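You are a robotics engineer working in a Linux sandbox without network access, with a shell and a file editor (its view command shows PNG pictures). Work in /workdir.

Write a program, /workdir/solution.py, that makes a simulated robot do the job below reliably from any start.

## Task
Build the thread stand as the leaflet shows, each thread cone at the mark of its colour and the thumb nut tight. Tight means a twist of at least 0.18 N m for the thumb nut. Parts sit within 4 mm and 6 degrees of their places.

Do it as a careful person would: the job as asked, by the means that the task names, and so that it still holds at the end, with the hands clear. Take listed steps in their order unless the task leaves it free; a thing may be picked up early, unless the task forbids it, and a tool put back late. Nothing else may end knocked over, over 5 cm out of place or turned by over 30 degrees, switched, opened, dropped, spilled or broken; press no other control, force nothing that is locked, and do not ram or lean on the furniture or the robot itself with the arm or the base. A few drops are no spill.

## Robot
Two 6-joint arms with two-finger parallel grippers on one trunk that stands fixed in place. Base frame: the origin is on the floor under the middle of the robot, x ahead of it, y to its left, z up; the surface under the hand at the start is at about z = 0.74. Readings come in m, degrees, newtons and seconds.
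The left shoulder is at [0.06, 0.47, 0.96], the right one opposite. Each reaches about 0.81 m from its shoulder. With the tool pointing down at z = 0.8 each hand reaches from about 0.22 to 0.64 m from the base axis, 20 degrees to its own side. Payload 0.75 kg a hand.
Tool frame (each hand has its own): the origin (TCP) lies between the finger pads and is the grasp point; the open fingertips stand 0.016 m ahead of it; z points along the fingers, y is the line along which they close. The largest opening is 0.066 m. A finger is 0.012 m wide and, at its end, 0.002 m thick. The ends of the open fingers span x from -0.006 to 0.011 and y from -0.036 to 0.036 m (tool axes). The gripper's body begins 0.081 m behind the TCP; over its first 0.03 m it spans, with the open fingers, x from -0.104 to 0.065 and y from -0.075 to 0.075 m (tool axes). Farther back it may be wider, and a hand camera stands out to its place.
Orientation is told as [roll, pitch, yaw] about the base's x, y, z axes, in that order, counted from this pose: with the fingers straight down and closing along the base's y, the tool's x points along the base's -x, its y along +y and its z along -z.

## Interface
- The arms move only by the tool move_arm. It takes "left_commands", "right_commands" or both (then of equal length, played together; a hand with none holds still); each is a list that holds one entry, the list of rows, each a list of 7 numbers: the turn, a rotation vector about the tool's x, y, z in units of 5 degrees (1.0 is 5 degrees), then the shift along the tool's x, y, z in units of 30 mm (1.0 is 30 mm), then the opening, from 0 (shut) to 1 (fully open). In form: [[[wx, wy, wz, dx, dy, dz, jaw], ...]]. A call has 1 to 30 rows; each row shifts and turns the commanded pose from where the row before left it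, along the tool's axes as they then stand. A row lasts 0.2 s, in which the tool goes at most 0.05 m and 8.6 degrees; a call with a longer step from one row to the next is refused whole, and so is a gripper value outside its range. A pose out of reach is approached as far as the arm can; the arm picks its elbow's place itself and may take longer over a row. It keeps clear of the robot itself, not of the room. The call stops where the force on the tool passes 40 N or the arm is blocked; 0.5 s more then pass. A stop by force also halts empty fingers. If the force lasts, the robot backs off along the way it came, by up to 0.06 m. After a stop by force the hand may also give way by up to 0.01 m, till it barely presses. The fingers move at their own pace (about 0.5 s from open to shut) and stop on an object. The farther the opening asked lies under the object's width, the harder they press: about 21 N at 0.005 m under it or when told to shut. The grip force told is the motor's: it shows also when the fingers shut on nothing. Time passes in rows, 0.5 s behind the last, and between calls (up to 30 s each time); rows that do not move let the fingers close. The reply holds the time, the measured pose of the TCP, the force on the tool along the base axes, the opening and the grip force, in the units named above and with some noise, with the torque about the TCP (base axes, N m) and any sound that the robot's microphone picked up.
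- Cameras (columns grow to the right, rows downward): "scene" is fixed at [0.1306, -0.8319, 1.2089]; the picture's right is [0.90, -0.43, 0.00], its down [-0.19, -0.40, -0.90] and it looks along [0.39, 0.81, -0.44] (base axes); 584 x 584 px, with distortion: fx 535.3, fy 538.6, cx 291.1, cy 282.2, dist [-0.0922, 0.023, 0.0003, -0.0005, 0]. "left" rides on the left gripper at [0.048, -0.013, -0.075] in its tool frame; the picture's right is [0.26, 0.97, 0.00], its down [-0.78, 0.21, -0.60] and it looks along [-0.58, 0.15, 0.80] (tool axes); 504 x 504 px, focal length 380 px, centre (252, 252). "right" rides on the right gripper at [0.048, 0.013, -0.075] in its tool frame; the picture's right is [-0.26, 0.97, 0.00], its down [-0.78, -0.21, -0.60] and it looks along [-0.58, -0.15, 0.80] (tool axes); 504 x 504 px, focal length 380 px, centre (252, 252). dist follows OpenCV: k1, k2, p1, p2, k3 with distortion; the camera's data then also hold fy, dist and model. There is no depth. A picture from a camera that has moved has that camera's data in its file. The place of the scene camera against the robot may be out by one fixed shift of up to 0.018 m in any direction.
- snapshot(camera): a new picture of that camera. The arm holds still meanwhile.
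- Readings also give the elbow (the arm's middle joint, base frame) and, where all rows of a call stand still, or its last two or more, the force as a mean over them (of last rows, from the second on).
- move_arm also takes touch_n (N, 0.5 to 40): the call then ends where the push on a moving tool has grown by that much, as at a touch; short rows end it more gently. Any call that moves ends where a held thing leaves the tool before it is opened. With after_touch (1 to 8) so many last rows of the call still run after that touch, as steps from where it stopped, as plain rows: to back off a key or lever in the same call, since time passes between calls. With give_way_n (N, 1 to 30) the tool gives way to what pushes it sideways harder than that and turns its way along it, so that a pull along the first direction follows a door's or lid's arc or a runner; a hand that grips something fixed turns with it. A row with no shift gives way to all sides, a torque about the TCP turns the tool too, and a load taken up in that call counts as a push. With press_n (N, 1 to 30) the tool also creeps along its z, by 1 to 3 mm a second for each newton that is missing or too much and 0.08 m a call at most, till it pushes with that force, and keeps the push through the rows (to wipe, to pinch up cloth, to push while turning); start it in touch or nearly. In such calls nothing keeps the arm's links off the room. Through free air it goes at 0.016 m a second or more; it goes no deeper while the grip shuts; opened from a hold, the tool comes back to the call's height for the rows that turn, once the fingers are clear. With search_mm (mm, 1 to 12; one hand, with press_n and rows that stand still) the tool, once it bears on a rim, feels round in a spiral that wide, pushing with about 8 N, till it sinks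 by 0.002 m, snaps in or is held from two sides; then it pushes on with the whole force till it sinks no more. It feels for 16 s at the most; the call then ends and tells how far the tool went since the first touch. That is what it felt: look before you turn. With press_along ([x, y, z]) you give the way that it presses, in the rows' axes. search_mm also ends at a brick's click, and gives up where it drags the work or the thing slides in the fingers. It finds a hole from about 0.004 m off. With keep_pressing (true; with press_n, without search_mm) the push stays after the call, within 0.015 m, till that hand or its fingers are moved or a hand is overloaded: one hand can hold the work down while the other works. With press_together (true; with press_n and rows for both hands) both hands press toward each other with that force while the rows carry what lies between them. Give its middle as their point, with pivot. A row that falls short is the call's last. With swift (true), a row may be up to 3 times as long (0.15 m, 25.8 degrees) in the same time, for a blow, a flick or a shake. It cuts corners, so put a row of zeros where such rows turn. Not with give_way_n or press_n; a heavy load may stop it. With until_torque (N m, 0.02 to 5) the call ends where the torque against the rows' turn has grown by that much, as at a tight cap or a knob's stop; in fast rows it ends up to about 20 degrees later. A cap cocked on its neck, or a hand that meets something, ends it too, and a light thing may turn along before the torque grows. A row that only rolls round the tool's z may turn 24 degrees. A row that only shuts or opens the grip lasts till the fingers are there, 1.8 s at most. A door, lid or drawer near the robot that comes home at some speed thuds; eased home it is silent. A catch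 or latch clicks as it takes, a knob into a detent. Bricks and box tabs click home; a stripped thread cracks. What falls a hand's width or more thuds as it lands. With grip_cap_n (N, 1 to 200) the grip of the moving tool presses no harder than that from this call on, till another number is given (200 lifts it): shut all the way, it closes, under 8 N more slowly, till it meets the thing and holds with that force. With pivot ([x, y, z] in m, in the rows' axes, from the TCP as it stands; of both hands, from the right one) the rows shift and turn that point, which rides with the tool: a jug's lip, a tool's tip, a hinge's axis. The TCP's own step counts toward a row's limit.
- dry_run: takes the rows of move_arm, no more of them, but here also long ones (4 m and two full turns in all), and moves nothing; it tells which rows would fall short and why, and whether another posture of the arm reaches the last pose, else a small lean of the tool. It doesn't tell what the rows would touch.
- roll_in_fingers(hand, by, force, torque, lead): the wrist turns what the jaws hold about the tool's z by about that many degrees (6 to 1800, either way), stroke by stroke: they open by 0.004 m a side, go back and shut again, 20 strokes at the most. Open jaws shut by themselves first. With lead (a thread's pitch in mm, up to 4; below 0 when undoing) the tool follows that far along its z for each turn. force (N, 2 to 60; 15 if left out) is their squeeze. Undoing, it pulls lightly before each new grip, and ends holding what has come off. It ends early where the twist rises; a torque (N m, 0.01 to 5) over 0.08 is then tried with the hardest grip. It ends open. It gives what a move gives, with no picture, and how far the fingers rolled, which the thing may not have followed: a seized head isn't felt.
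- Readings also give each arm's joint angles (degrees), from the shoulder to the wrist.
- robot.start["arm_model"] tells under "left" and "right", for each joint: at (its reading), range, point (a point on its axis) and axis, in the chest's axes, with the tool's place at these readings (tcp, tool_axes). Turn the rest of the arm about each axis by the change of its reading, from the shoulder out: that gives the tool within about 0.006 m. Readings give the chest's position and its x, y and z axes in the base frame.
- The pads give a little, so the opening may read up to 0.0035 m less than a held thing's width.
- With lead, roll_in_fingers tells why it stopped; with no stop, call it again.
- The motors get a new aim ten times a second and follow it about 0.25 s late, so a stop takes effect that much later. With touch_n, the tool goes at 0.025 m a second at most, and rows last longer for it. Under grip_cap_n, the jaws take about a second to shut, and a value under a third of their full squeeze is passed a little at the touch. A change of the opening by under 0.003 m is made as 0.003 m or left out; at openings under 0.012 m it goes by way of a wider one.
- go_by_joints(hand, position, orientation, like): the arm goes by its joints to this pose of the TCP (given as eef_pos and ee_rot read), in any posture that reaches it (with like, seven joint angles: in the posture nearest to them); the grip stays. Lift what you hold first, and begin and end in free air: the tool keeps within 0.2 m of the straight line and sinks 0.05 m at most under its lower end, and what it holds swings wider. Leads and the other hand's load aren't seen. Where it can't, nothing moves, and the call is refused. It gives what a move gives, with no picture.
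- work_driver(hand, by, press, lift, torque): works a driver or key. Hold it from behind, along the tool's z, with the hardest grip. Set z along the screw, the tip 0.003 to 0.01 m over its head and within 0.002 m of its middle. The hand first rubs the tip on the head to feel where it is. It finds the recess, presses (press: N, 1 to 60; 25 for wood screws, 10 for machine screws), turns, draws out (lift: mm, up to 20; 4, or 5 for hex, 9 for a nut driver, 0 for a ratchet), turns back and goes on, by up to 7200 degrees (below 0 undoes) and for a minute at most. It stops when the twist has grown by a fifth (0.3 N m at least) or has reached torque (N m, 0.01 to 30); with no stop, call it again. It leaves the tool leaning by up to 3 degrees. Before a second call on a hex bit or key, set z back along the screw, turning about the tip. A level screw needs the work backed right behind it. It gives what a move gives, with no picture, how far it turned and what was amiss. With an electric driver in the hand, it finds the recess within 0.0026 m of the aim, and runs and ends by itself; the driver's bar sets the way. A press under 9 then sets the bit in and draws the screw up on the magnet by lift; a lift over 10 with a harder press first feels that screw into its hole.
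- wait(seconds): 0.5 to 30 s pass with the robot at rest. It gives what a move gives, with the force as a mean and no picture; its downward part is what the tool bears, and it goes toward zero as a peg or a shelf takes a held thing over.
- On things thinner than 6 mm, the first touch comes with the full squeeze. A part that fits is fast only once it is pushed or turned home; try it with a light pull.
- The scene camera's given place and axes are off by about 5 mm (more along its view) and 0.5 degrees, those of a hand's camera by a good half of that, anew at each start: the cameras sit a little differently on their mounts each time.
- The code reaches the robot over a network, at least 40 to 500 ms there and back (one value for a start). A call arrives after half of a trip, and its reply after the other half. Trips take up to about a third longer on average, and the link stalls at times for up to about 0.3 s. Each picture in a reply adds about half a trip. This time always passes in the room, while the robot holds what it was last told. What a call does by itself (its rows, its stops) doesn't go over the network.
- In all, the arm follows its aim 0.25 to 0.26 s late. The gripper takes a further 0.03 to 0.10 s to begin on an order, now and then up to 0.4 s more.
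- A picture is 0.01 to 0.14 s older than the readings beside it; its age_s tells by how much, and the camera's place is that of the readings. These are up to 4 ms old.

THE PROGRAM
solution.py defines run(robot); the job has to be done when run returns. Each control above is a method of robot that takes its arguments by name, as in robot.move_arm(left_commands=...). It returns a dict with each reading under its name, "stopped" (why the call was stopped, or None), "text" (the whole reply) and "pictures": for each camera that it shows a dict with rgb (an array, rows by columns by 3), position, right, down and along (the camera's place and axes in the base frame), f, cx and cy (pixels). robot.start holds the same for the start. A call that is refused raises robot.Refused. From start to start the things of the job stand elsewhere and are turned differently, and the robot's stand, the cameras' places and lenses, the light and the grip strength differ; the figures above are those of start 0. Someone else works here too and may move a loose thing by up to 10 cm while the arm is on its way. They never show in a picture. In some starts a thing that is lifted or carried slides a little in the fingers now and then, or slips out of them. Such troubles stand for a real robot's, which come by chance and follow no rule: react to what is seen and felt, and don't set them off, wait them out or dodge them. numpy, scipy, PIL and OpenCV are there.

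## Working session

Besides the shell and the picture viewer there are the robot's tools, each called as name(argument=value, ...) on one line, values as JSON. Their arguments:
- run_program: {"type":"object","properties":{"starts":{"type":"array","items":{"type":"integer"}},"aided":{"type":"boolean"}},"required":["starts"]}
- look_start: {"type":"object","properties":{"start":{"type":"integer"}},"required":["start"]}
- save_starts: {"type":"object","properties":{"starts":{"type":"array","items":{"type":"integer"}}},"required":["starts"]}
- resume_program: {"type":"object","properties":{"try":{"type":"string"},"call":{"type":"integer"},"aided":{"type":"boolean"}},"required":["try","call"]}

Start 0 reads:
t: 0.0
left_eef_pos: [0.4115, 0.4021, 1.028]
left_ee_rot: [0.3, 1.0, 0.0]
left_force: [0.3, 0.1, 0.5]
left_torque: [-0.02, 0.02, -0.02]
left_width: 0.066
left_grasp_force: 0.1
left_joint angles: [11.0, 0.7, 0.0, 95.4, -0.1, 85.0, 10.9]
left_elbow: [0.122, 0.4579, 1.259]
right_eef_pos: [0.3488, -0.0423, 0.9964]
right_ee_rot: [-1.1, 0.8, 0.3]
right_force: [0.4, 1.1, -0.8]
right_torque: [0.02, -0.01, 0.01]
right_width: 0.066
right_grasp_force: 0.0
right_joint angles: [55.9, 35.3, 0.0, 49.8, 0.1, 96.3, 55.5]
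right_elbow: [0.184, -0.286, 1.171]
chest position: [-0.0, -0.0001, 0.9602]
chest axes: [[1.0, -0.0002, 0.0], [0.0002, 1.0, 0.0], [0.0, 0.0, 1.0]]
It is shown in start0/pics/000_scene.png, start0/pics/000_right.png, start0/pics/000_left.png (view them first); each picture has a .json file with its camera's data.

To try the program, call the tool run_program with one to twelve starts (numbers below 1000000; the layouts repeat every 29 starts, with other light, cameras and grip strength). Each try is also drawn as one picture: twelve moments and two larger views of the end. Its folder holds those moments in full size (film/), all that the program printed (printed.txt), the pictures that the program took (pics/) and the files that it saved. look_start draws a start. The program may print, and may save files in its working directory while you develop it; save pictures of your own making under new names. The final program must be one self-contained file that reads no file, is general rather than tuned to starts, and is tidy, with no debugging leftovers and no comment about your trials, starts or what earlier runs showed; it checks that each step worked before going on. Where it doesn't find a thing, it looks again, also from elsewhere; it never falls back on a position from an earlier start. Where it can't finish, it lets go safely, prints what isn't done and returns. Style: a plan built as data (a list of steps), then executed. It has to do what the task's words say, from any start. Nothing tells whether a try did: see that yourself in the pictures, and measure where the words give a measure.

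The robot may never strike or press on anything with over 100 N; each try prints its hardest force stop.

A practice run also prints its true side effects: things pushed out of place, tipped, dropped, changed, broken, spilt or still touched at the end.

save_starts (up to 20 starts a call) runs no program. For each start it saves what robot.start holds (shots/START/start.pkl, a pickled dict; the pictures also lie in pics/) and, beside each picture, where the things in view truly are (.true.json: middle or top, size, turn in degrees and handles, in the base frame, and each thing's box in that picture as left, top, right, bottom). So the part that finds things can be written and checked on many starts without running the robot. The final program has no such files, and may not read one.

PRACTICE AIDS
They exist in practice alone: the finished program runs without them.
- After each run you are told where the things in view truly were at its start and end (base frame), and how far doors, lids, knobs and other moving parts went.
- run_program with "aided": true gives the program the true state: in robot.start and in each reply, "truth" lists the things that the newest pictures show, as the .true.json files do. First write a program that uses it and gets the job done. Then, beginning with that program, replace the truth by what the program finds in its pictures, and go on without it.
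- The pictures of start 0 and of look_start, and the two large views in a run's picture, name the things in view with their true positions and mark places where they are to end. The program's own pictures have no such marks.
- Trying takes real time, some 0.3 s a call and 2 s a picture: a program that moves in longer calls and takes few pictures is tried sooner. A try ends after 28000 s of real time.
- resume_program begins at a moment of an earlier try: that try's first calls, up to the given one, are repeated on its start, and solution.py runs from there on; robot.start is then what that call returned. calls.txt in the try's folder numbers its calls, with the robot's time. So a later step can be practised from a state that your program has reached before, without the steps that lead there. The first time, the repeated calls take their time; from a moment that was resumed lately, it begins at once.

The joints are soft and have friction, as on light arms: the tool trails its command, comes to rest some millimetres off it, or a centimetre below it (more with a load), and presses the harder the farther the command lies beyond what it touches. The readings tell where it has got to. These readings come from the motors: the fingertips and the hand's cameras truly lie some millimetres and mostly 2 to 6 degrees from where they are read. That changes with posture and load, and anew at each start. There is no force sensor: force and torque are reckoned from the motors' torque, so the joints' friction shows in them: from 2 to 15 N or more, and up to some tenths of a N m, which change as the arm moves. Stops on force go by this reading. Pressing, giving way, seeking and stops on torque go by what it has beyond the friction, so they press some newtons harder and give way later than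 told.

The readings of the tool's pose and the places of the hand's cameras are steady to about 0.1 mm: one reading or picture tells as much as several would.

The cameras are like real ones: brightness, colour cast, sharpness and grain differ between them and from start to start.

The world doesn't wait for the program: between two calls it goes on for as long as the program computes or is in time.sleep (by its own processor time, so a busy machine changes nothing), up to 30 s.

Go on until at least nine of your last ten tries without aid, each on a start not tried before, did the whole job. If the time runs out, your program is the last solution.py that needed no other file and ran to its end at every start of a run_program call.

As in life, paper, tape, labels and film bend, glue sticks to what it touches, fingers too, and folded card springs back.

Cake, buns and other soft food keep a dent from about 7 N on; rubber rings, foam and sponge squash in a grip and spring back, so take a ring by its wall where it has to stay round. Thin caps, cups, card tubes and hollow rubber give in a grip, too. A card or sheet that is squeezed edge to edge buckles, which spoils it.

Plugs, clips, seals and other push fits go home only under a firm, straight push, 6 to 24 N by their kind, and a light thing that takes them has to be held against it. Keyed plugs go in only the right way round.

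```bash
cd /workdir; ls -laR . | head -50; cat start0/pics/*.json; nproc; free -g; python3 -c "import cv2, scipy, numpy; print(cv2.__version__, scipy.__version__, numpy.__version__)"; pip list 2>/dev/null
```

```text
.:
total 16
drwxr-xr-x  4 agent agent 4096 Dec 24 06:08 .
drwxr-xr-x 22 root  root  4096 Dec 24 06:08 ..
drwxr-xr-x  2 agent agent 4096 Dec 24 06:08 pics
drwxr-xr-x  3 agent agent 4096 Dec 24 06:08 start0

./pics:
total 8
drwxr-xr-x 2 agent agent 4096 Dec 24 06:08 .
drwxr-xr-x 4 agent agent 4096 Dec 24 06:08 ..

./start0:
total 12
drwxr-xr-x 3 agent agent 4096 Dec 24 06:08 .
drwxr-xr-x 4 agent agent 4096 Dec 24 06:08 ..
drwxr-xr-x 2 agent agent 4096 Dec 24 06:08 pics

./start0/pics:
total 1188
drwxr-xr-x 2 agent agent   4096 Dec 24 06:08 .
drwxr-xr-x 3 agent agent   4096 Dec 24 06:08 ..
-rw-r--r-- 1 agent agent    198 Jan  1  1970 000_left.json
-rw-r--r-- 1 agent agent 357058 Jan  1  1970 000_left.png
-rw-r--r-- 1 agent agent    197 Jan  1  1970 000_right.json
-rw-r--r-- 1 agent agent 350886 Jan  1  1970 000_right.png
-rw-r--r-- 1 agent agent    277 Jan  1  1970 000_scene.json
-rw-r--r-- 1 agent agent 482177 Jan  1  1970 000_scene.png
{"position": [0.3646, 0.3893, 1.1037], "right": [-0.2557, 0.9668, 0.0088], "down": [0.7866, 0.2027, 0.5833], "along": [0.5621, 0.1559, -0.8123], "f": 379.6, "cx": 252.0, "cy": 252.0, "age_s": 0.042}{"position": [0.3022, -0.0284, 1.0714], "right": [0.25, 0.968, -0.0221], "down": [0.7858, -0.1895, 0.5887], "along": [0.5657, -0.1645, -0.808], "f": 379.6, "cx": 252.0, "cy": 252.0, "age_s": 0.043}{"position": [0.1306, -0.8319, 1.2089], "right": [0.9011, -0.4336, 0.0], "down": [-0.1929, -0.4008, -0.8956], "along": [0.3884, 0.8071, -0.4448], "f": 535.3, "cx": 291.1, "cy": 282.2, "fy": 538.6, "dist": [-0.0922, 0.023, 0.0003, -0.0005,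 0], "model": "radial", "age_s": 0.068}2
               total        used        free      shared  buff/cache   available
Mem:               3           0           3           0           0           3
Swap:              0           0           0
4.12.0 1.16.1 2.3.5
```

View /workdir/start0/pics/000_scene.png

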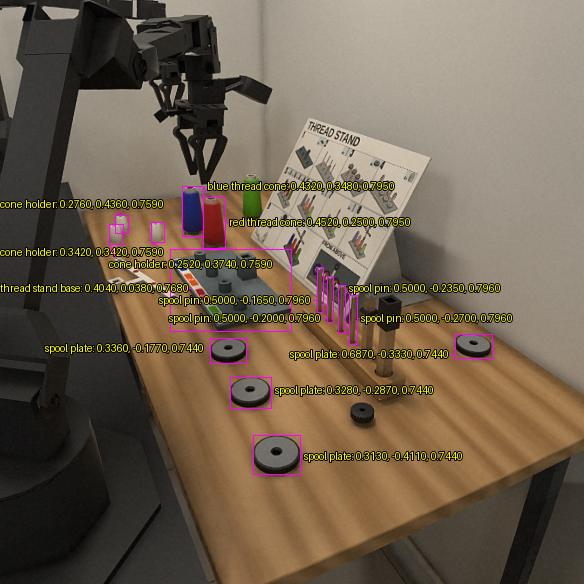

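View /workdir/start0/pics/000_right.png

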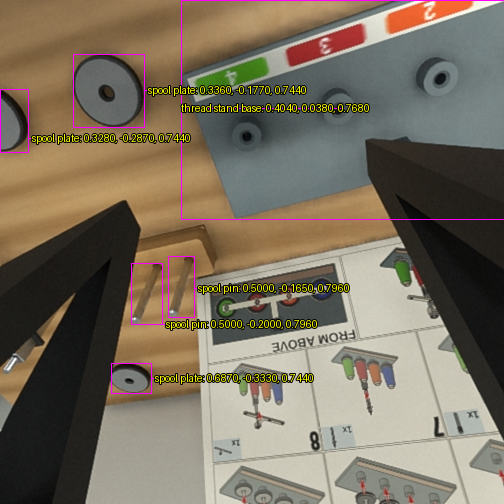

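View /workdir/start0/pics/000_left.png

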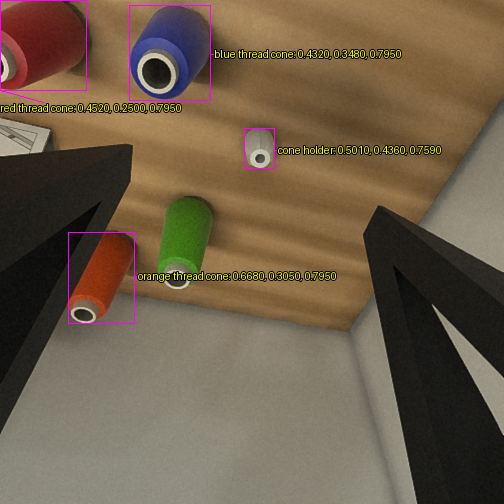

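save_starts(starts=[0,1,2,3,4,5,6,7,8,9,10,11,12,13,14,15,16,17,18,19])

```text
shots/0: start.pkl, pics/000_scene.true.json, pics/000_right.true.json, pics/000_left.true.json
shots/1: start.pkl, pics/000_scene.true.json, pics/000_right.true.json, pics/000_left.true.json
shots/2: start.pkl, pics/000_scene.true.json, pics/000_right.true.json, pics/000_left.true.json
shots/3: start.pkl, pics/000_scene.true.json, pics/000_right.true.json, pics/000_left.true.json
shots/4: start.pkl, pics/000_scene.true.json, pics/000_right.true.json, pics/000_left.true.json
shots/5: start.pkl, pics/000_scene.true.json, pics/000_right.true.json, pics/000_left.true.json
shots/6: start.pkl, pics/000_scene.true.json, pics/000_right.true.json, pics/000_left.true.json
shots/7: start.pkl, pics/000_scene.true.json, pics/000_right.true.json, pics/000_left.true.json
shots/8: start.pkl, pics/000_scene.true.json, pics/000_right.true.json, pics/000_left.true.json
shots/9: start.pkl, pics/000_scene.true.json, pics/000_right.true.json, pics/000_left.true.json
shots/10: start.pkl, pics/000_scene.true.json, pics/000_right.true.json, pics/000_left.true.json
shots/11: start.pkl, pics/000_scene.true.json, pics/000_right.true.json, pics/000_left.true.json
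shots/12: start.pkl, pics/000_scene.true.json, pics/000_right.true.json, pics/000_left.true.json
shots/13: start.pkl, pics/000_scene.true.json, pics/000_right.true.json, pics/000_left.true.json
shots/14: start.pkl, pics/000_scene.true.json, pics/000_right.true.json, pics/000_left.true.json
shots/15: start.pkl, pics/000_scene.true.json, pics/000_right.true.json, pics/000_left.true.json
shots/16: start.pkl, pics/000_scene.true.json, pics/000_right.true.json, pics/000_left.true.json
shots/17: start.pkl, pics/000_scene.true.json, pics/000_right.true.json, pics/000_left.true.json
shots/18: start.pkl, pics/000_scene.true.json, pics/000_right.true.json, pics/000_left.true.json
shots/19: start.pkl, pics/000_scene.true.json, pics/000_right.true.json, pics/000_left.true.json
```

look_start(start=1)

```text
t: 0.0
left_eef_pos: [0.3366, 0.3993, 0.9997]
left_ee_rot: [0.3, 1.1, -0.1]
left_force: [-1.2, 0.2, -0.3]
left_torque: [-0.03, -0.01, 0.01]
left_width: 0.066
left_grasp_force: 0.1
left_joint angles: [14.4, -11.8, 0.0, 114.6, 0.0, 78.4, 14.2]
left_elbow: [0.0569, 0.4711, 1.2659]
right_eef_pos: [0.2857, 0.0156, 0.9492]
right_ee_rot: [-1.3, 0.6, 0.4]
right_force: [-1.0, 0.3, -0.1]
right_torque: [0.02, 0.01, -0.02]
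right_width: 0.066
right_grasp_force: 0.0
right_joint angles: [65.1, 40.6, 0.0, 49.3, 0.0, 91.5, 64.6]
right_elbow: [0.1611, -0.2519, 1.149]
chest position: [0.0, 0.0001, 0.96]
chest axes: [[1.0, -0.0002, 0.0], [0.0002, 1.0, 0.0], [0.0, 0.0, 1.0]]
pictures: runs/002_start1/pics/000_scene.png, runs/002_start1/pics/000_right.png, runs/002_start1/pics/000_left.png
```

```bash
cd /workdir; ls -R shots/0 runs; for c in scene right left; do echo $c; cat shots/0/pics/000_$c.true.json; echo; done; python3 -c "
import pickle
d=pickle.load(open('shots/0/start.pkl','rb'))
for k,v in d.items():
    if k=='pictures':
        for c,p in v.items(): print(c,{a:(b if a!='rgb' else b.shape) for a,b in p.items()})
    else: print(k,repr(v))
"
```

```text
runs:
002_start1

runs/002_start1:
pics

runs/002_start1/pics:
000_left.json
000_left.png
000_right.json
000_right.png
000_scene.json
000_scene.png

shots/0:
pics
start.pkl

shots/0/pics:
000_left.json
000_left.png
000_left.true.json
000_right.json
000_right.png
000_right.true.json
000_scene.json
000_scene.png
000_scene.true.json
scene
{"time_s": 0.0, "things": [{"name": "thread stand base", "centre": [0.404, 0.038, 0.768], "size": [0.3, 0.136, 0.056], "yaw": -89.0, "tilt": 0, "foot_top_z": [0.74, 0.796], "box": [170, 249, 291, 331]}, {"name": "spool pin", "centre": [0.5, -0.165, 0.796], "size": [0.008, 0.008, 0.1], "yaw": -90.0, "tilt": 0, "foot_top_z": [0.746, 0.846], "box": [317, 267, 323, 312]}, {"name": "spool plate", "centre": [0.313, -0.411, 0.744], "size": [0.056, 0.056, 0.009], "yaw": 128.0, "tilt": 0, "foot_top_z": [0.74, 0.749], "box": [253, 435, 300, 474]}, {"name": "cone holder", "centre": [0.342, 0.342, 0.759], "size": [0.029, 0.027, 0.038], "yaw": -32.0, "tilt": 0, "foot_top_z": [0.74, 0.778], "box": [151, 222, 164, 242]},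 {"name": "blue thread cone", "centre": [0.432, 0.348, 0.795], "size": [0.052, 0.049, 0.11], "yaw": -121.0, "tilt": 0, "foot_top_z": [0.74, 0.85], "box": [182, 186, 203, 236]}, {"name": "spool pin", "centre": [0.5, -0.2, 0.796], "size": [0.008, 0.008, 0.1], "yaw": -90.0, "tilt": 0, "foot_top_z": [0.746, 0.846], "box": [327, 276, 333, 322]}, {"name": "spool plate", "centre": [0.336, -0.177, 0.744], "size": [0.056, 0.056, 0.009], "yaw": -97.0, "tilt": 0, "foot_top_z": [0.74, 0.749], "box": [210, 338, 246, 363]}, {"name": "cone holder", "centre": [0.276, 0.436, 0.759], "size": [0.029, 0.027, 0.038], "yaw": -101.0, "tilt": 0, "foot_top_z": [0.74, 0.778], "box": [115, 215, 128, 233]}, {"name": "orange thread cone", "centre": [0.668, 0.305, 0.795], "size": [0.052, 0.049, 0.11], "yaw": 2.0, "tilt": 0, "foot_top_z": [0.74, 0.85]}, {"name": "spool pin", "centre": [0.5, -0.235, 0.796], "size": [0.008, 0.008, 0.1], "yaw": -90.0, "tilt": 0, "foot_top_z": [0.746, 0.846], "box": [338, 285, 345, 333]}, {"name": "spool plate", "centre": [0.328, -0.287, 0.744], "size": [0.056, 0.056, 0.009], "yaw": 110.0, "tilt": 0, "foot_top_z": [0.74, 0.749], "box": [230, 377, 271, 408]}, {"name": "cone holder", "centre": [0.501, 0.436, 0.759], "size": [0.029, 0.027, 0.038], "yaw": 113.0, "tilt": 0, "foot_top_z": [0.74, 0.778]}, {"name": "red thread cone", "centre": [0.452, 0.25, 0.795], "size": [0.052, 0.049, 0.11], "yaw": -112.0, "tilt": 0, "foot_top_z": [0.74, 0.85], "box": [203, 197, 225, 248]}, {"name": "spool pin", "centre": [0.5, -0.27, 0.796], "size": [0.008, 0.008, 0.1], "yaw": -90.0, "tilt": 0, "foot_top_z": [0.746, 0.846], "box": [349, 295, 357, 344]}, {"name": "spool plate", "centre": [0.687, -0.333, 0.744], "size": [0.056, 0.056, 0.009], "yaw": -16.0, "tilt": 0, "foot_top_z": [0.74, 0.749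], "box": [455, 334, 492, 358]}, {"name": "cone holder", "centre": [0.252, 0.374, 0.759], "size": [0.029, 0.027, 0.038], "yaw": 54.0, "tilt": 0, "foot_top_z": [0.74, 0.778], "box": [109, 224, 123, 244]}]}
right
{"time_s": 0.0, "things": [{"name": "thread stand base", "centre": [0.404, 0.038, 0.768], "size": [0.3, 0.136, 0.056], "yaw": -89.0, "tilt": 0, "foot_top_z": [0.74, 0.796], "box": [181, 0, 504, 219]}, {"name": "spool pin", "centre": [0.5, -0.165, 0.796], "size": [0.008, 0.008, 0.1], "yaw": -90.0, "tilt": 0, "foot_top_z": [0.746, 0.846], "box": [168, 256, 194, 317]}, {"name": "spool plate", "centre": [0.313, -0.411, 0.744], "size": [0.056, 0.056, 0.009], "yaw": 128.0, "tilt": 0, "foot_top_z": [0.74, 0.749]}, {"name": "cone holder", "centre": [0.342, 0.342, 0.759], "size": [0.029, 0.027, 0.038], "yaw": -32.0, "tilt": 0, "foot_top_z": [0.74, 0.778]}, {"name": "blue thread cone", "centre": [0.432, 0.348, 0.795], "size": [0.052, 0.049, 0.11], "yaw": -121.0, "tilt": 0, "foot_top_z": [0.74, 0.85]}, {"name": "spool pin", "centre": [0.5, -0.2, 0.796], "size": [0.008, 0.008, 0.1], "yaw": -90.0, "tilt": 0, "foot_top_z": [0.746, 0.846], "box": [131, 263, 162, 324]}, {"name": "spool plate", "centre": [0.336, -0.177, 0.744], "size": [0.056, 0.056, 0.009], "yaw": -97.0, "tilt": 0, "foot_top_z": [0.74, 0.749], "box": [73, 54, 144, 127]}, {"name": "cone holder", "centre": [0.276, 0.436, 0.759], "size": [0.029, 0.027, 0.038], "yaw": -101.0, "tilt": 0, "foot_top_z": [0.74, 0.778]}, {"name": "orange thread cone", "centre": [0.668, 0.305, 0.795], "size": [0.052, 0.049, 0.11], "yaw": 2.0, "tilt": 0, "foot_top_z": [0.74, 0.85]}, {"name": "spool pin", "centre": [0.5, -0.235, 0.796], "size": [0.008, 0.008, 0.1], "yaw": -90.0, "tilt": 0, "foot_top_z": [0.746, 0.846]}, {"name": "spool plate",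 "centre": [0.328, -0.287, 0.744], "size": [0.056, 0.056, 0.009], "yaw": 110.0, "tilt": 0, "foot_top_z": [0.74, 0.749], "box": [0, 89, 28, 152]}, {"name": "cone holder", "centre": [0.501, 0.436, 0.759], "size": [0.029, 0.027, 0.038], "yaw": 113.0, "tilt": 0, "foot_top_z": [0.74, 0.778]}, {"name": "red thread cone", "centre": [0.452, 0.25, 0.795], "size": [0.052, 0.049, 0.11], "yaw": -112.0, "tilt": 0, "foot_top_z": [0.74, 0.85]}, {"name": "spool pin", "centre": [0.5, -0.27, 0.796], "size": [0.008, 0.008, 0.1], "yaw": -90.0, "tilt": 0, "foot_top_z": [0.746, 0.846]}, {"name": "spool plate", "centre": [0.687, -0.333, 0.744], "size": [0.056, 0.056, 0.009], "yaw": -16.0, "tilt": 0, "foot_top_z": [0.74, 0.749], "box": [111, 363, 151, 393]}, {"name": "cone holder", "centre": [0.252, 0.374, 0.759], "size": [0.029, 0.027, 0.038], "yaw": 54.0, "tilt": 0, "foot_top_z": [0.74, 0.778]}]}
left
{"time_s": 0.0, "things": [{"name": "thread stand base", "centre": [0.404, 0.038, 0.768], "size": [0.3, 0.136, 0.056], "yaw": -89.0, "tilt": 0, "foot_top_z": [0.74, 0.796]}, {"name": "spool pin", "centre": [0.5, -0.165, 0.796], "size": [0.008, 0.008, 0.1], "yaw": -90.0, "tilt": 0, "foot_top_z": [0.746, 0.846]}, {"name": "spool plate", "centre": [0.313, -0.411, 0.744], "size": [0.056, 0.056, 0.009], "yaw": 128.0, "tilt": 0, "foot_top_z": [0.74, 0.749]}, {"name": "cone holder", "centre": [0.342, 0.342, 0.759], "size": [0.029, 0.027, 0.038], "yaw": -32.0, "tilt": 0, "foot_top_z": [0.74, 0.778]}, {"name": "blue thread cone", "centre": [0.432, 0.348, 0.795], "size": [0.052, 0.049, 0.11], "yaw": -121.0, "tilt": 0, "foot_top_z": [0.74, 0.85], "box": [129, 5, 210, 100]}, {"name": "spool pin", "centre": [0.5, -0.2, 0.796], "size": [0.008, 0.008, 0.1], "yaw": -90.0, "tilt": 0, "foot_top_z": [0.746, 0.846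]}, {"name": "spool plate", "centre": [0.336, -0.177, 0.744], "size": [0.056, 0.056, 0.009], "yaw": -97.0, "tilt": 0, "foot_top_z": [0.74, 0.749]}, {"name": "cone holder", "centre": [0.276, 0.436, 0.759], "size": [0.029, 0.027, 0.038], "yaw": -101.0, "tilt": 0, "foot_top_z": [0.74, 0.778]}, {"name": "orange thread cone", "centre": [0.668, 0.305, 0.795], "size": [0.052, 0.049, 0.11], "yaw": 2.0, "tilt": 0, "foot_top_z": [0.74, 0.85], "box": [68, 232, 134, 323]}, {"name": "spool pin", "centre": [0.5, -0.235, 0.796], "size": [0.008, 0.008, 0.1], "yaw": -90.0, "tilt": 0, "foot_top_z": [0.746, 0.846]}, {"name": "spool plate", "centre": [0.328, -0.287, 0.744], "size": [0.056, 0.056, 0.009], "yaw": 110.0, "tilt": 0, "foot_top_z": [0.74, 0.749]}, {"name": "cone holder", "centre": [0.501, 0.436, 0.759], "size": [0.029, 0.027, 0.038], "yaw": 113.0, "tilt": 0, "foot_top_z": [0.74, 0.778], "box": [244, 128, 274, 168]}, {"name": "red thread cone", "centre": [0.452, 0.25, 0.795], "size": [0.052, 0.049, 0.11], "yaw": -112.0, "tilt": 0, "foot_top_z": [0.74, 0.85], "box": [0, 0, 86, 90]}, {"name": "spool pin", "centre": [0.5, -0.27, 0.796], "size": [0.008, 0.008, 0.1], "yaw": -90.0, "tilt": 0, "foot_top_z": [0.746, 0.846]}, {"name": "spool plate", "centre": [0.687, -0.333, 0.744], "size": [0.056, 0.056, 0.009], "yaw": -16.0, "tilt": 0, "foot_top_z": [0.74, 0.749]}, {"name": "cone holder", "centre": [0.252, 0.374, 0.759], "size": [0.029, 0.027, 0.038], "yaw": 54.0, "tilt": 0, "foot_top_z": [0.74, 0.778]}]}
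stopped None
text 't: 0.0\nleft_eef_pos: [0.4115, 0.4021, 1.028]\nleft_ee_rot: [0.3, 1.0, 0.0]\nleft_force: [0.3, 0.1, 0.5]\nleft_torque: [-0.02, 0.02, -0.02]\nleft_width: 0.066\nleft_grasp_force: 0.1\nleft_joint angles: [11.0, 0.7, 0.0, 95.4, -0.1, 85.0, 10.9]\nleft_elbow: [0.122, 0.4579, 1.259]\nright_eef_pos: [0.3488, -0.0423, 0.9964]\nright_ee_rot: [-1.1, 0.8, 0.3]\nright_force: [0.4, 1.1, -0.8]\nright_torque: [0.02, -0.01, 0.01]\nright_width: 0.066\nright_grasp_force: 0.0\nright_joint angles: [55.9, 35.3, 0.0, 49.8, 0.1, 96.3, 55.5]\nright_elbow: [0.184, -0.286, 1.171]\nchest position: [-0.0, -0.0001, 0.9602]\nchest axes: [[1.0, -0.0002, 0.0], [0.0002, 1.0, 0.0], [0.0, 0.0, 1.0]]'
t 0.0
left_eef_pos [0.4115, 0.4021, 1.028]
left_ee_rot [0.3, 1.0, 0.0]
left_force [0.3, 0.1, 0.5]
left_torque [-0.02, 0.02, -0.02]
left_width 0.066
left_grasp_force 0.1
left_joint angles [11.0, 0.7, 0.0, 95.4, -0.1, 85.0, 10.9]
left_elbow [0.122, 0.4579, 1.259]
right_eef_pos [0.3488, -0.0423, 0.9964]
right_ee_rot [-1.1, 0.8, 0.3]
right_force [0.4, 1.1, -0.8]
right_torque [0.02, -0.01, 0.01]
right_width 0.066
right_grasp_force 0.0
right_joint angles [55.9, 35.3, 0.0, 49.8, 0.1, 96.3, 55.5]
right_elbow [0.184, -0.286, 1.171]
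chest position [-0.0, -0.0001, 0.9602]
chest axes [[1.0, -0.0002, 0.0], [0.0002, 1.0, 0.0], [0.0, 0.0, 1.0]]
scene {'position': array([ 0.1306, -0.8319,  1.2089]), 'right': array([ 0.9011, -0.4336,  0.    ]), 'down': array([-0.1929, -0.4008, -0.8956]), 'along': array([ 0.3884,  0.8071, -0.4448]), 'f': 535.3, 'cx': 291.1, 'cy': 282.2, 'fy': 538.6, 'dist': array([-0.0922,  0.023 ,  0.0003, -0.0005,  0.    ]), 'model': 'radial', 'age_s': 0.068, 'rgb': (584, 584, 3)}
right {'position': array([ 0.3022, -0.0284,  1.0714]), 'right': array([ 0.25  ,  0.968 , -0.0221]), 'down': array([ 0.7858, -0.1895,  0.5887]), 'along': array([ 0.5657, -0.1645, -0.808 ]), 'f': 379.6, 'cx': 252.0, 'cy': 252.0, 'age_s': 0.043, 'rgb': (504, 504, 3)}
left {'position': array([0.3646, 0.3893, 1.1037]), 'right': array([-0.2557,  0.9668,  0.0088]), 'down': array([0.7866, 0.2027, 0.5833]), 'along': array([ 0.5621,  0.1559, -0.8123]), 'f': 379.6, 'cx': 252.0, 'cy': 252.0, 'age_s': 0.042, 'rgb': (504, 504, 3)}
arm_model {'left': {'at': [10.97, 0.66, 0.0, 95.39, -0.05, 85.01, 10.94], 'range': [[-175.0, 175.0], [-104.0, 70.0], [0.0, 0.0], [2.0, 178.0], [-175.0, 175.0], [-105.0, 126.0], [-175.0, 175.0]], 'point': [[0.06, 0.47, -0.048], [0.06, 0.47, 0.0], [0.06, 0.47, 0.0], [0.1219, 0.458, 0.2993], [0.3171, 0.4202, 0.2782], [0.4147, 0.4012, 0.2676], [0.4128, 0.4017, 0.1629]], 'axis': [[0.0, 0.0, -1.0], [0.1903, 0.9817, 0.0], [0.0, 0.0, 0.0], [0.1903, 0.9817, 0.0], [-0.9763, 0.1892, 0.1055], [0.1904, 0.9817, 0.0009], [0.0181, -0.0045, 0.9998]], 'slides': [False, False, False, False, False, False, False], 'tcp': [0.4112, 0.4021, 0.0679], 'tool_axes': [[-0.9999, -0.0002, 0.0173], [-0.0001, 1.0, 0.0045], [-0.0173, 0.0045, -0.9998]]}, 'right': {'at': [55.93, 35.28, 0.0, 49.82, 0.12, 96.27, 55.54], 'range': [[-175.0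, 175.0], [-104.0, 70.0], [0.0, 0.0], [2.0, 178.0], [-175.0, 175.0], [-105.0, 126.0], [-175.0, 175.0]], 'point': [[0.06, -0.47, -0.0481], [0.06, -0.47, 0.0], [0.06, -0.47, 0.0], [0.1843, -0.2862, 0.2105], [0.2959, -0.1211, 0.2276], [0.3517, -0.0386, 0.2361], [0.3501, -0.0406, 0.1314]], 'axis': [[0.0, 0.0, 1.0], [-0.8284, 0.5602, 0.0], [0.0, 0.0, 0.0], [-0.8284, 0.5602, 0.0], [0.5581, 0.8253, 0.0854], [-0.8285, 0.56, 0.002], [-0.0151, -0.0187, -0.9997]], 'slides': [False, False, False, False, False, False, False], 'tcp': [0.3488, -0.0423, 0.0365], 'tool_axes': [[-0.9999, -0.006, 0.0144], [-0.0063, 0.9998, -0.0186], [-0.0143, -0.0187, -0.9997]]}}
```

View /workdir/runs/002_start1/pics/000_scene.png

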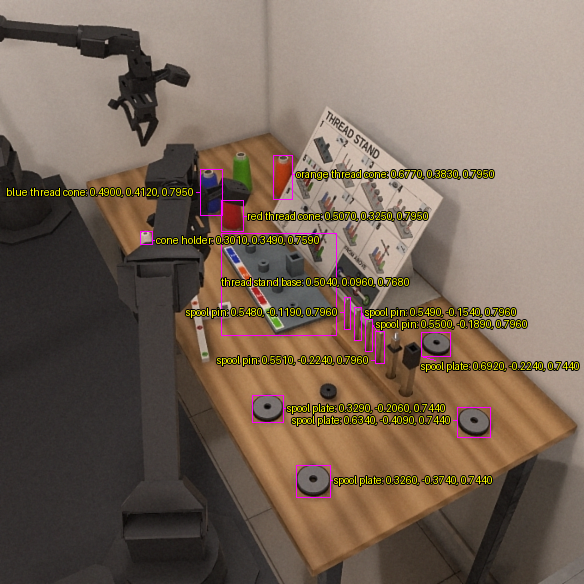

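```bash
cd /workdir; mkdir -p v; cat > mont.py <<'E'
import sys, cv2, numpy as np
def mont(files, out, cols=3, s=1.0):
    ims=[cv2.imread(f) if isinstance(f,str) else f for f in files]
    h=max(i.shape[0] for i in ims); w=max(i.shape[1] for i in ims)
    rows=(len(ims)+cols-1)//cols
    M=np.zeros((rows*h,cols*w,3),np.uint8)
    for k,i in enumerate(ims):
        M[k//cols*h:k//cols*h+i.shape[0],k%cols*w:k%cols*w+i.shape[1]]=i
    if s!=1: M=cv2.resize(M,None,fx=s,fy=s,interpolation=cv2.INTER_CUBIC if s>1 else cv2.INTER_AREA)
    cv2.imwrite(out,M)
if __name__=='__main__':
    mont(sys.argv[4:],sys.argv[1],int(sys.argv[2]),float(sys.argv[3]))
E
python3 mont.py v/a.png 3 1 shots/{0,1,2,3,4,5}/pics/000_scene.png;python3 mont.py v/b.png 3 1 shots/{1,2,3,4,5,6}/pics/000_right.png
```

```text
(no output)
```

View /workdir/v/a.png

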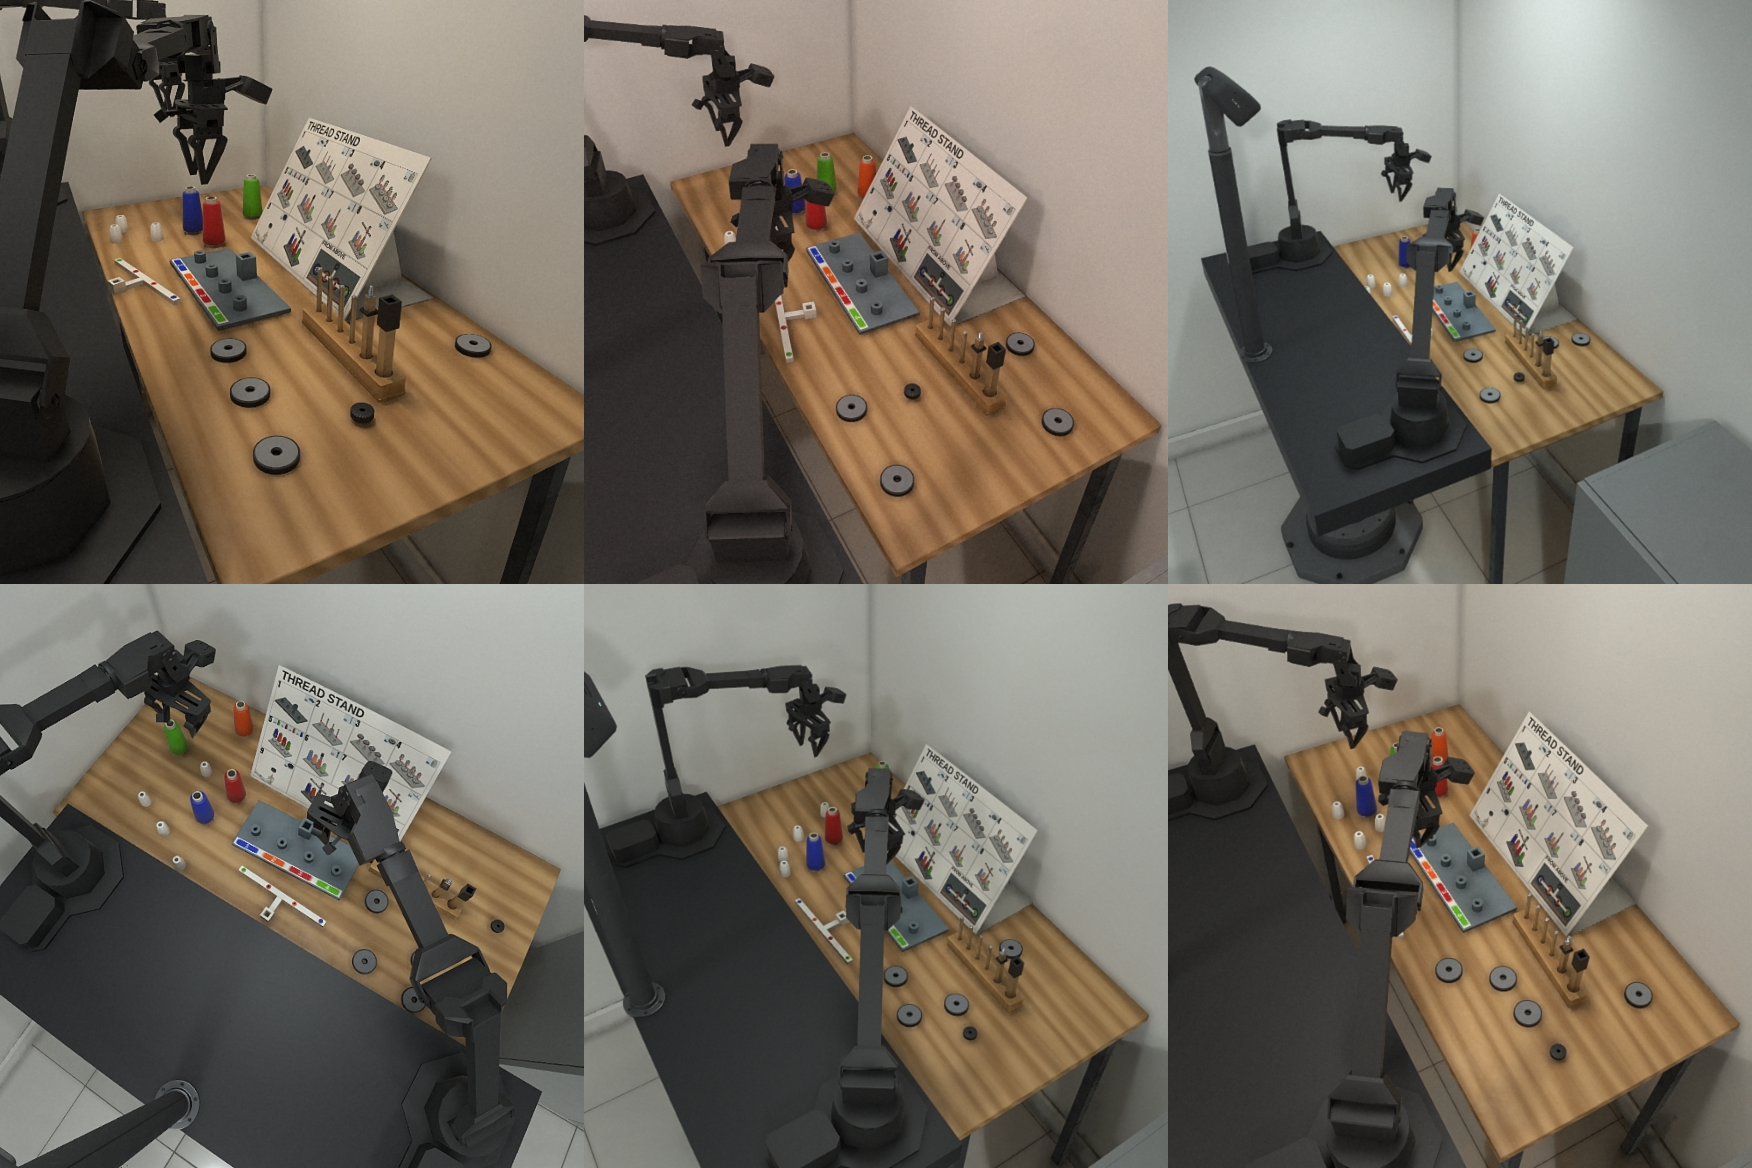

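View /workdir/v/b.png

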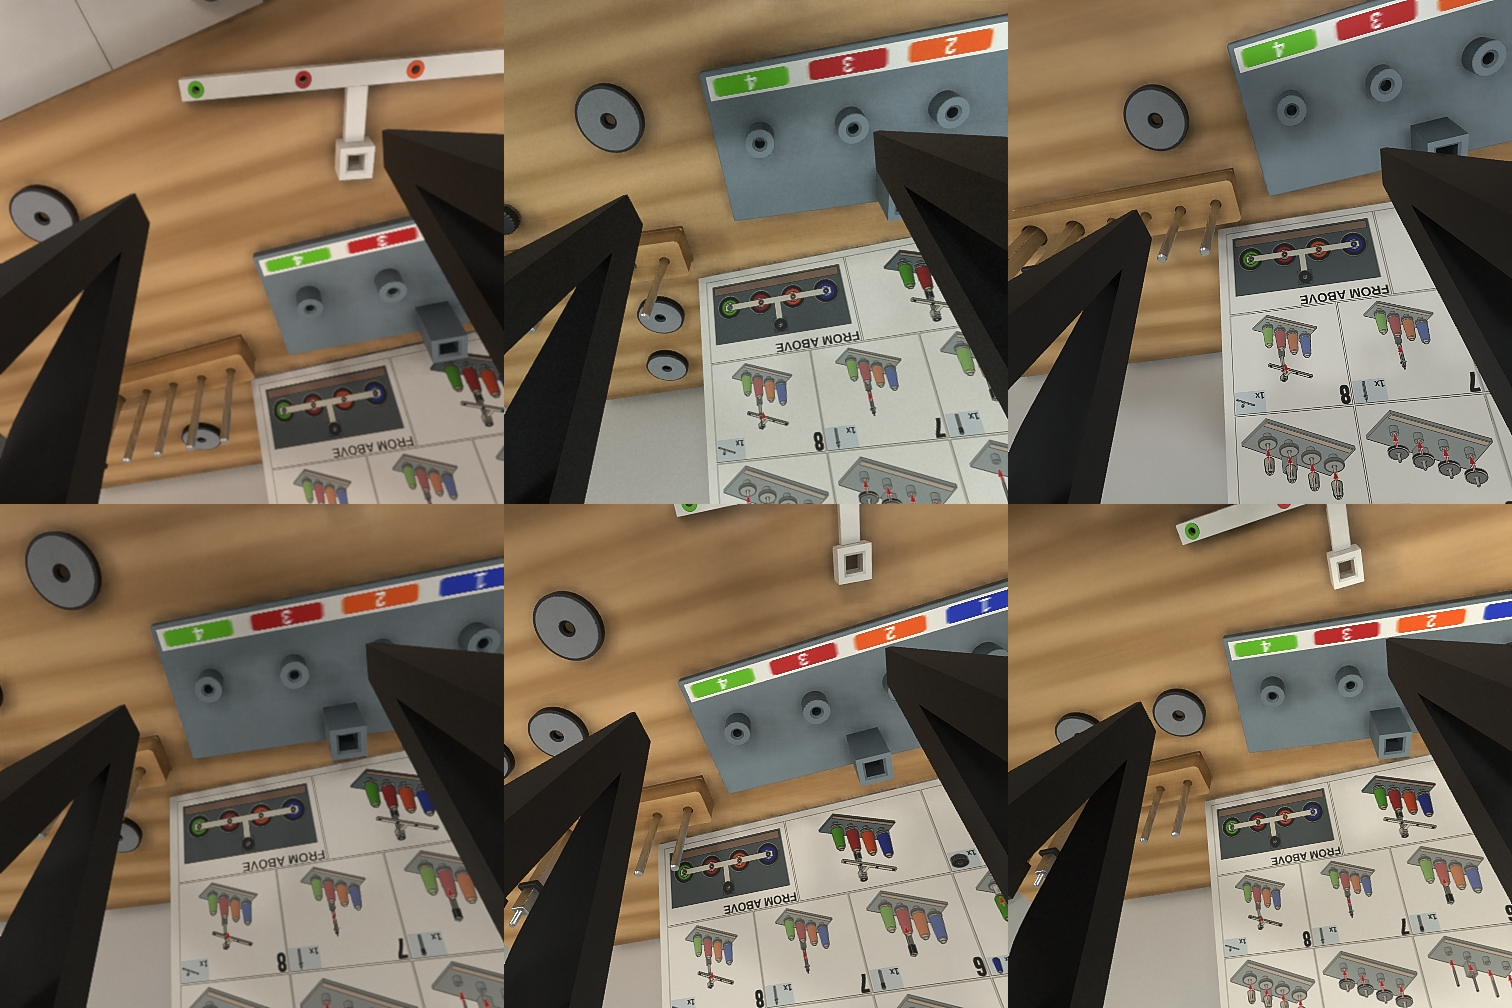

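save_starts(starts=[20,21,22,23,24,25,26,27,28])

```text
shots/20: start.pkl, pics/000_scene.true.json, pics/000_right.true.json, pics/000_left.true.json
shots/21: start.pkl, pics/000_scene.true.json, pics/000_right.true.json, pics/000_left.true.json
shots/22: start.pkl, pics/000_scene.true.json, pics/000_right.true.json, pics/000_left.true.json
shots/23: start.pkl, pics/000_scene.true.json, pics/000_right.true.json, pics/000_left.true.json
shots/24: start.pkl, pics/000_scene.true.json, pics/000_right.true.json, pics/000_left.true.json
shots/25: start.pkl, pics/000_scene.true.json, pics/000_right.true.json, pics/000_left.true.json
shots/26: start.pkl, pics/000_scene.true.json, pics/000_right.true.json, pics/000_left.true.json
shots/27: start.pkl, pics/000_scene.true.json, pics/000_right.true.json, pics/000_left.true.json
shots/28: start.pkl, pics/000_scene.true.json, pics/000_right.true.json, pics/000_left.true.json
```

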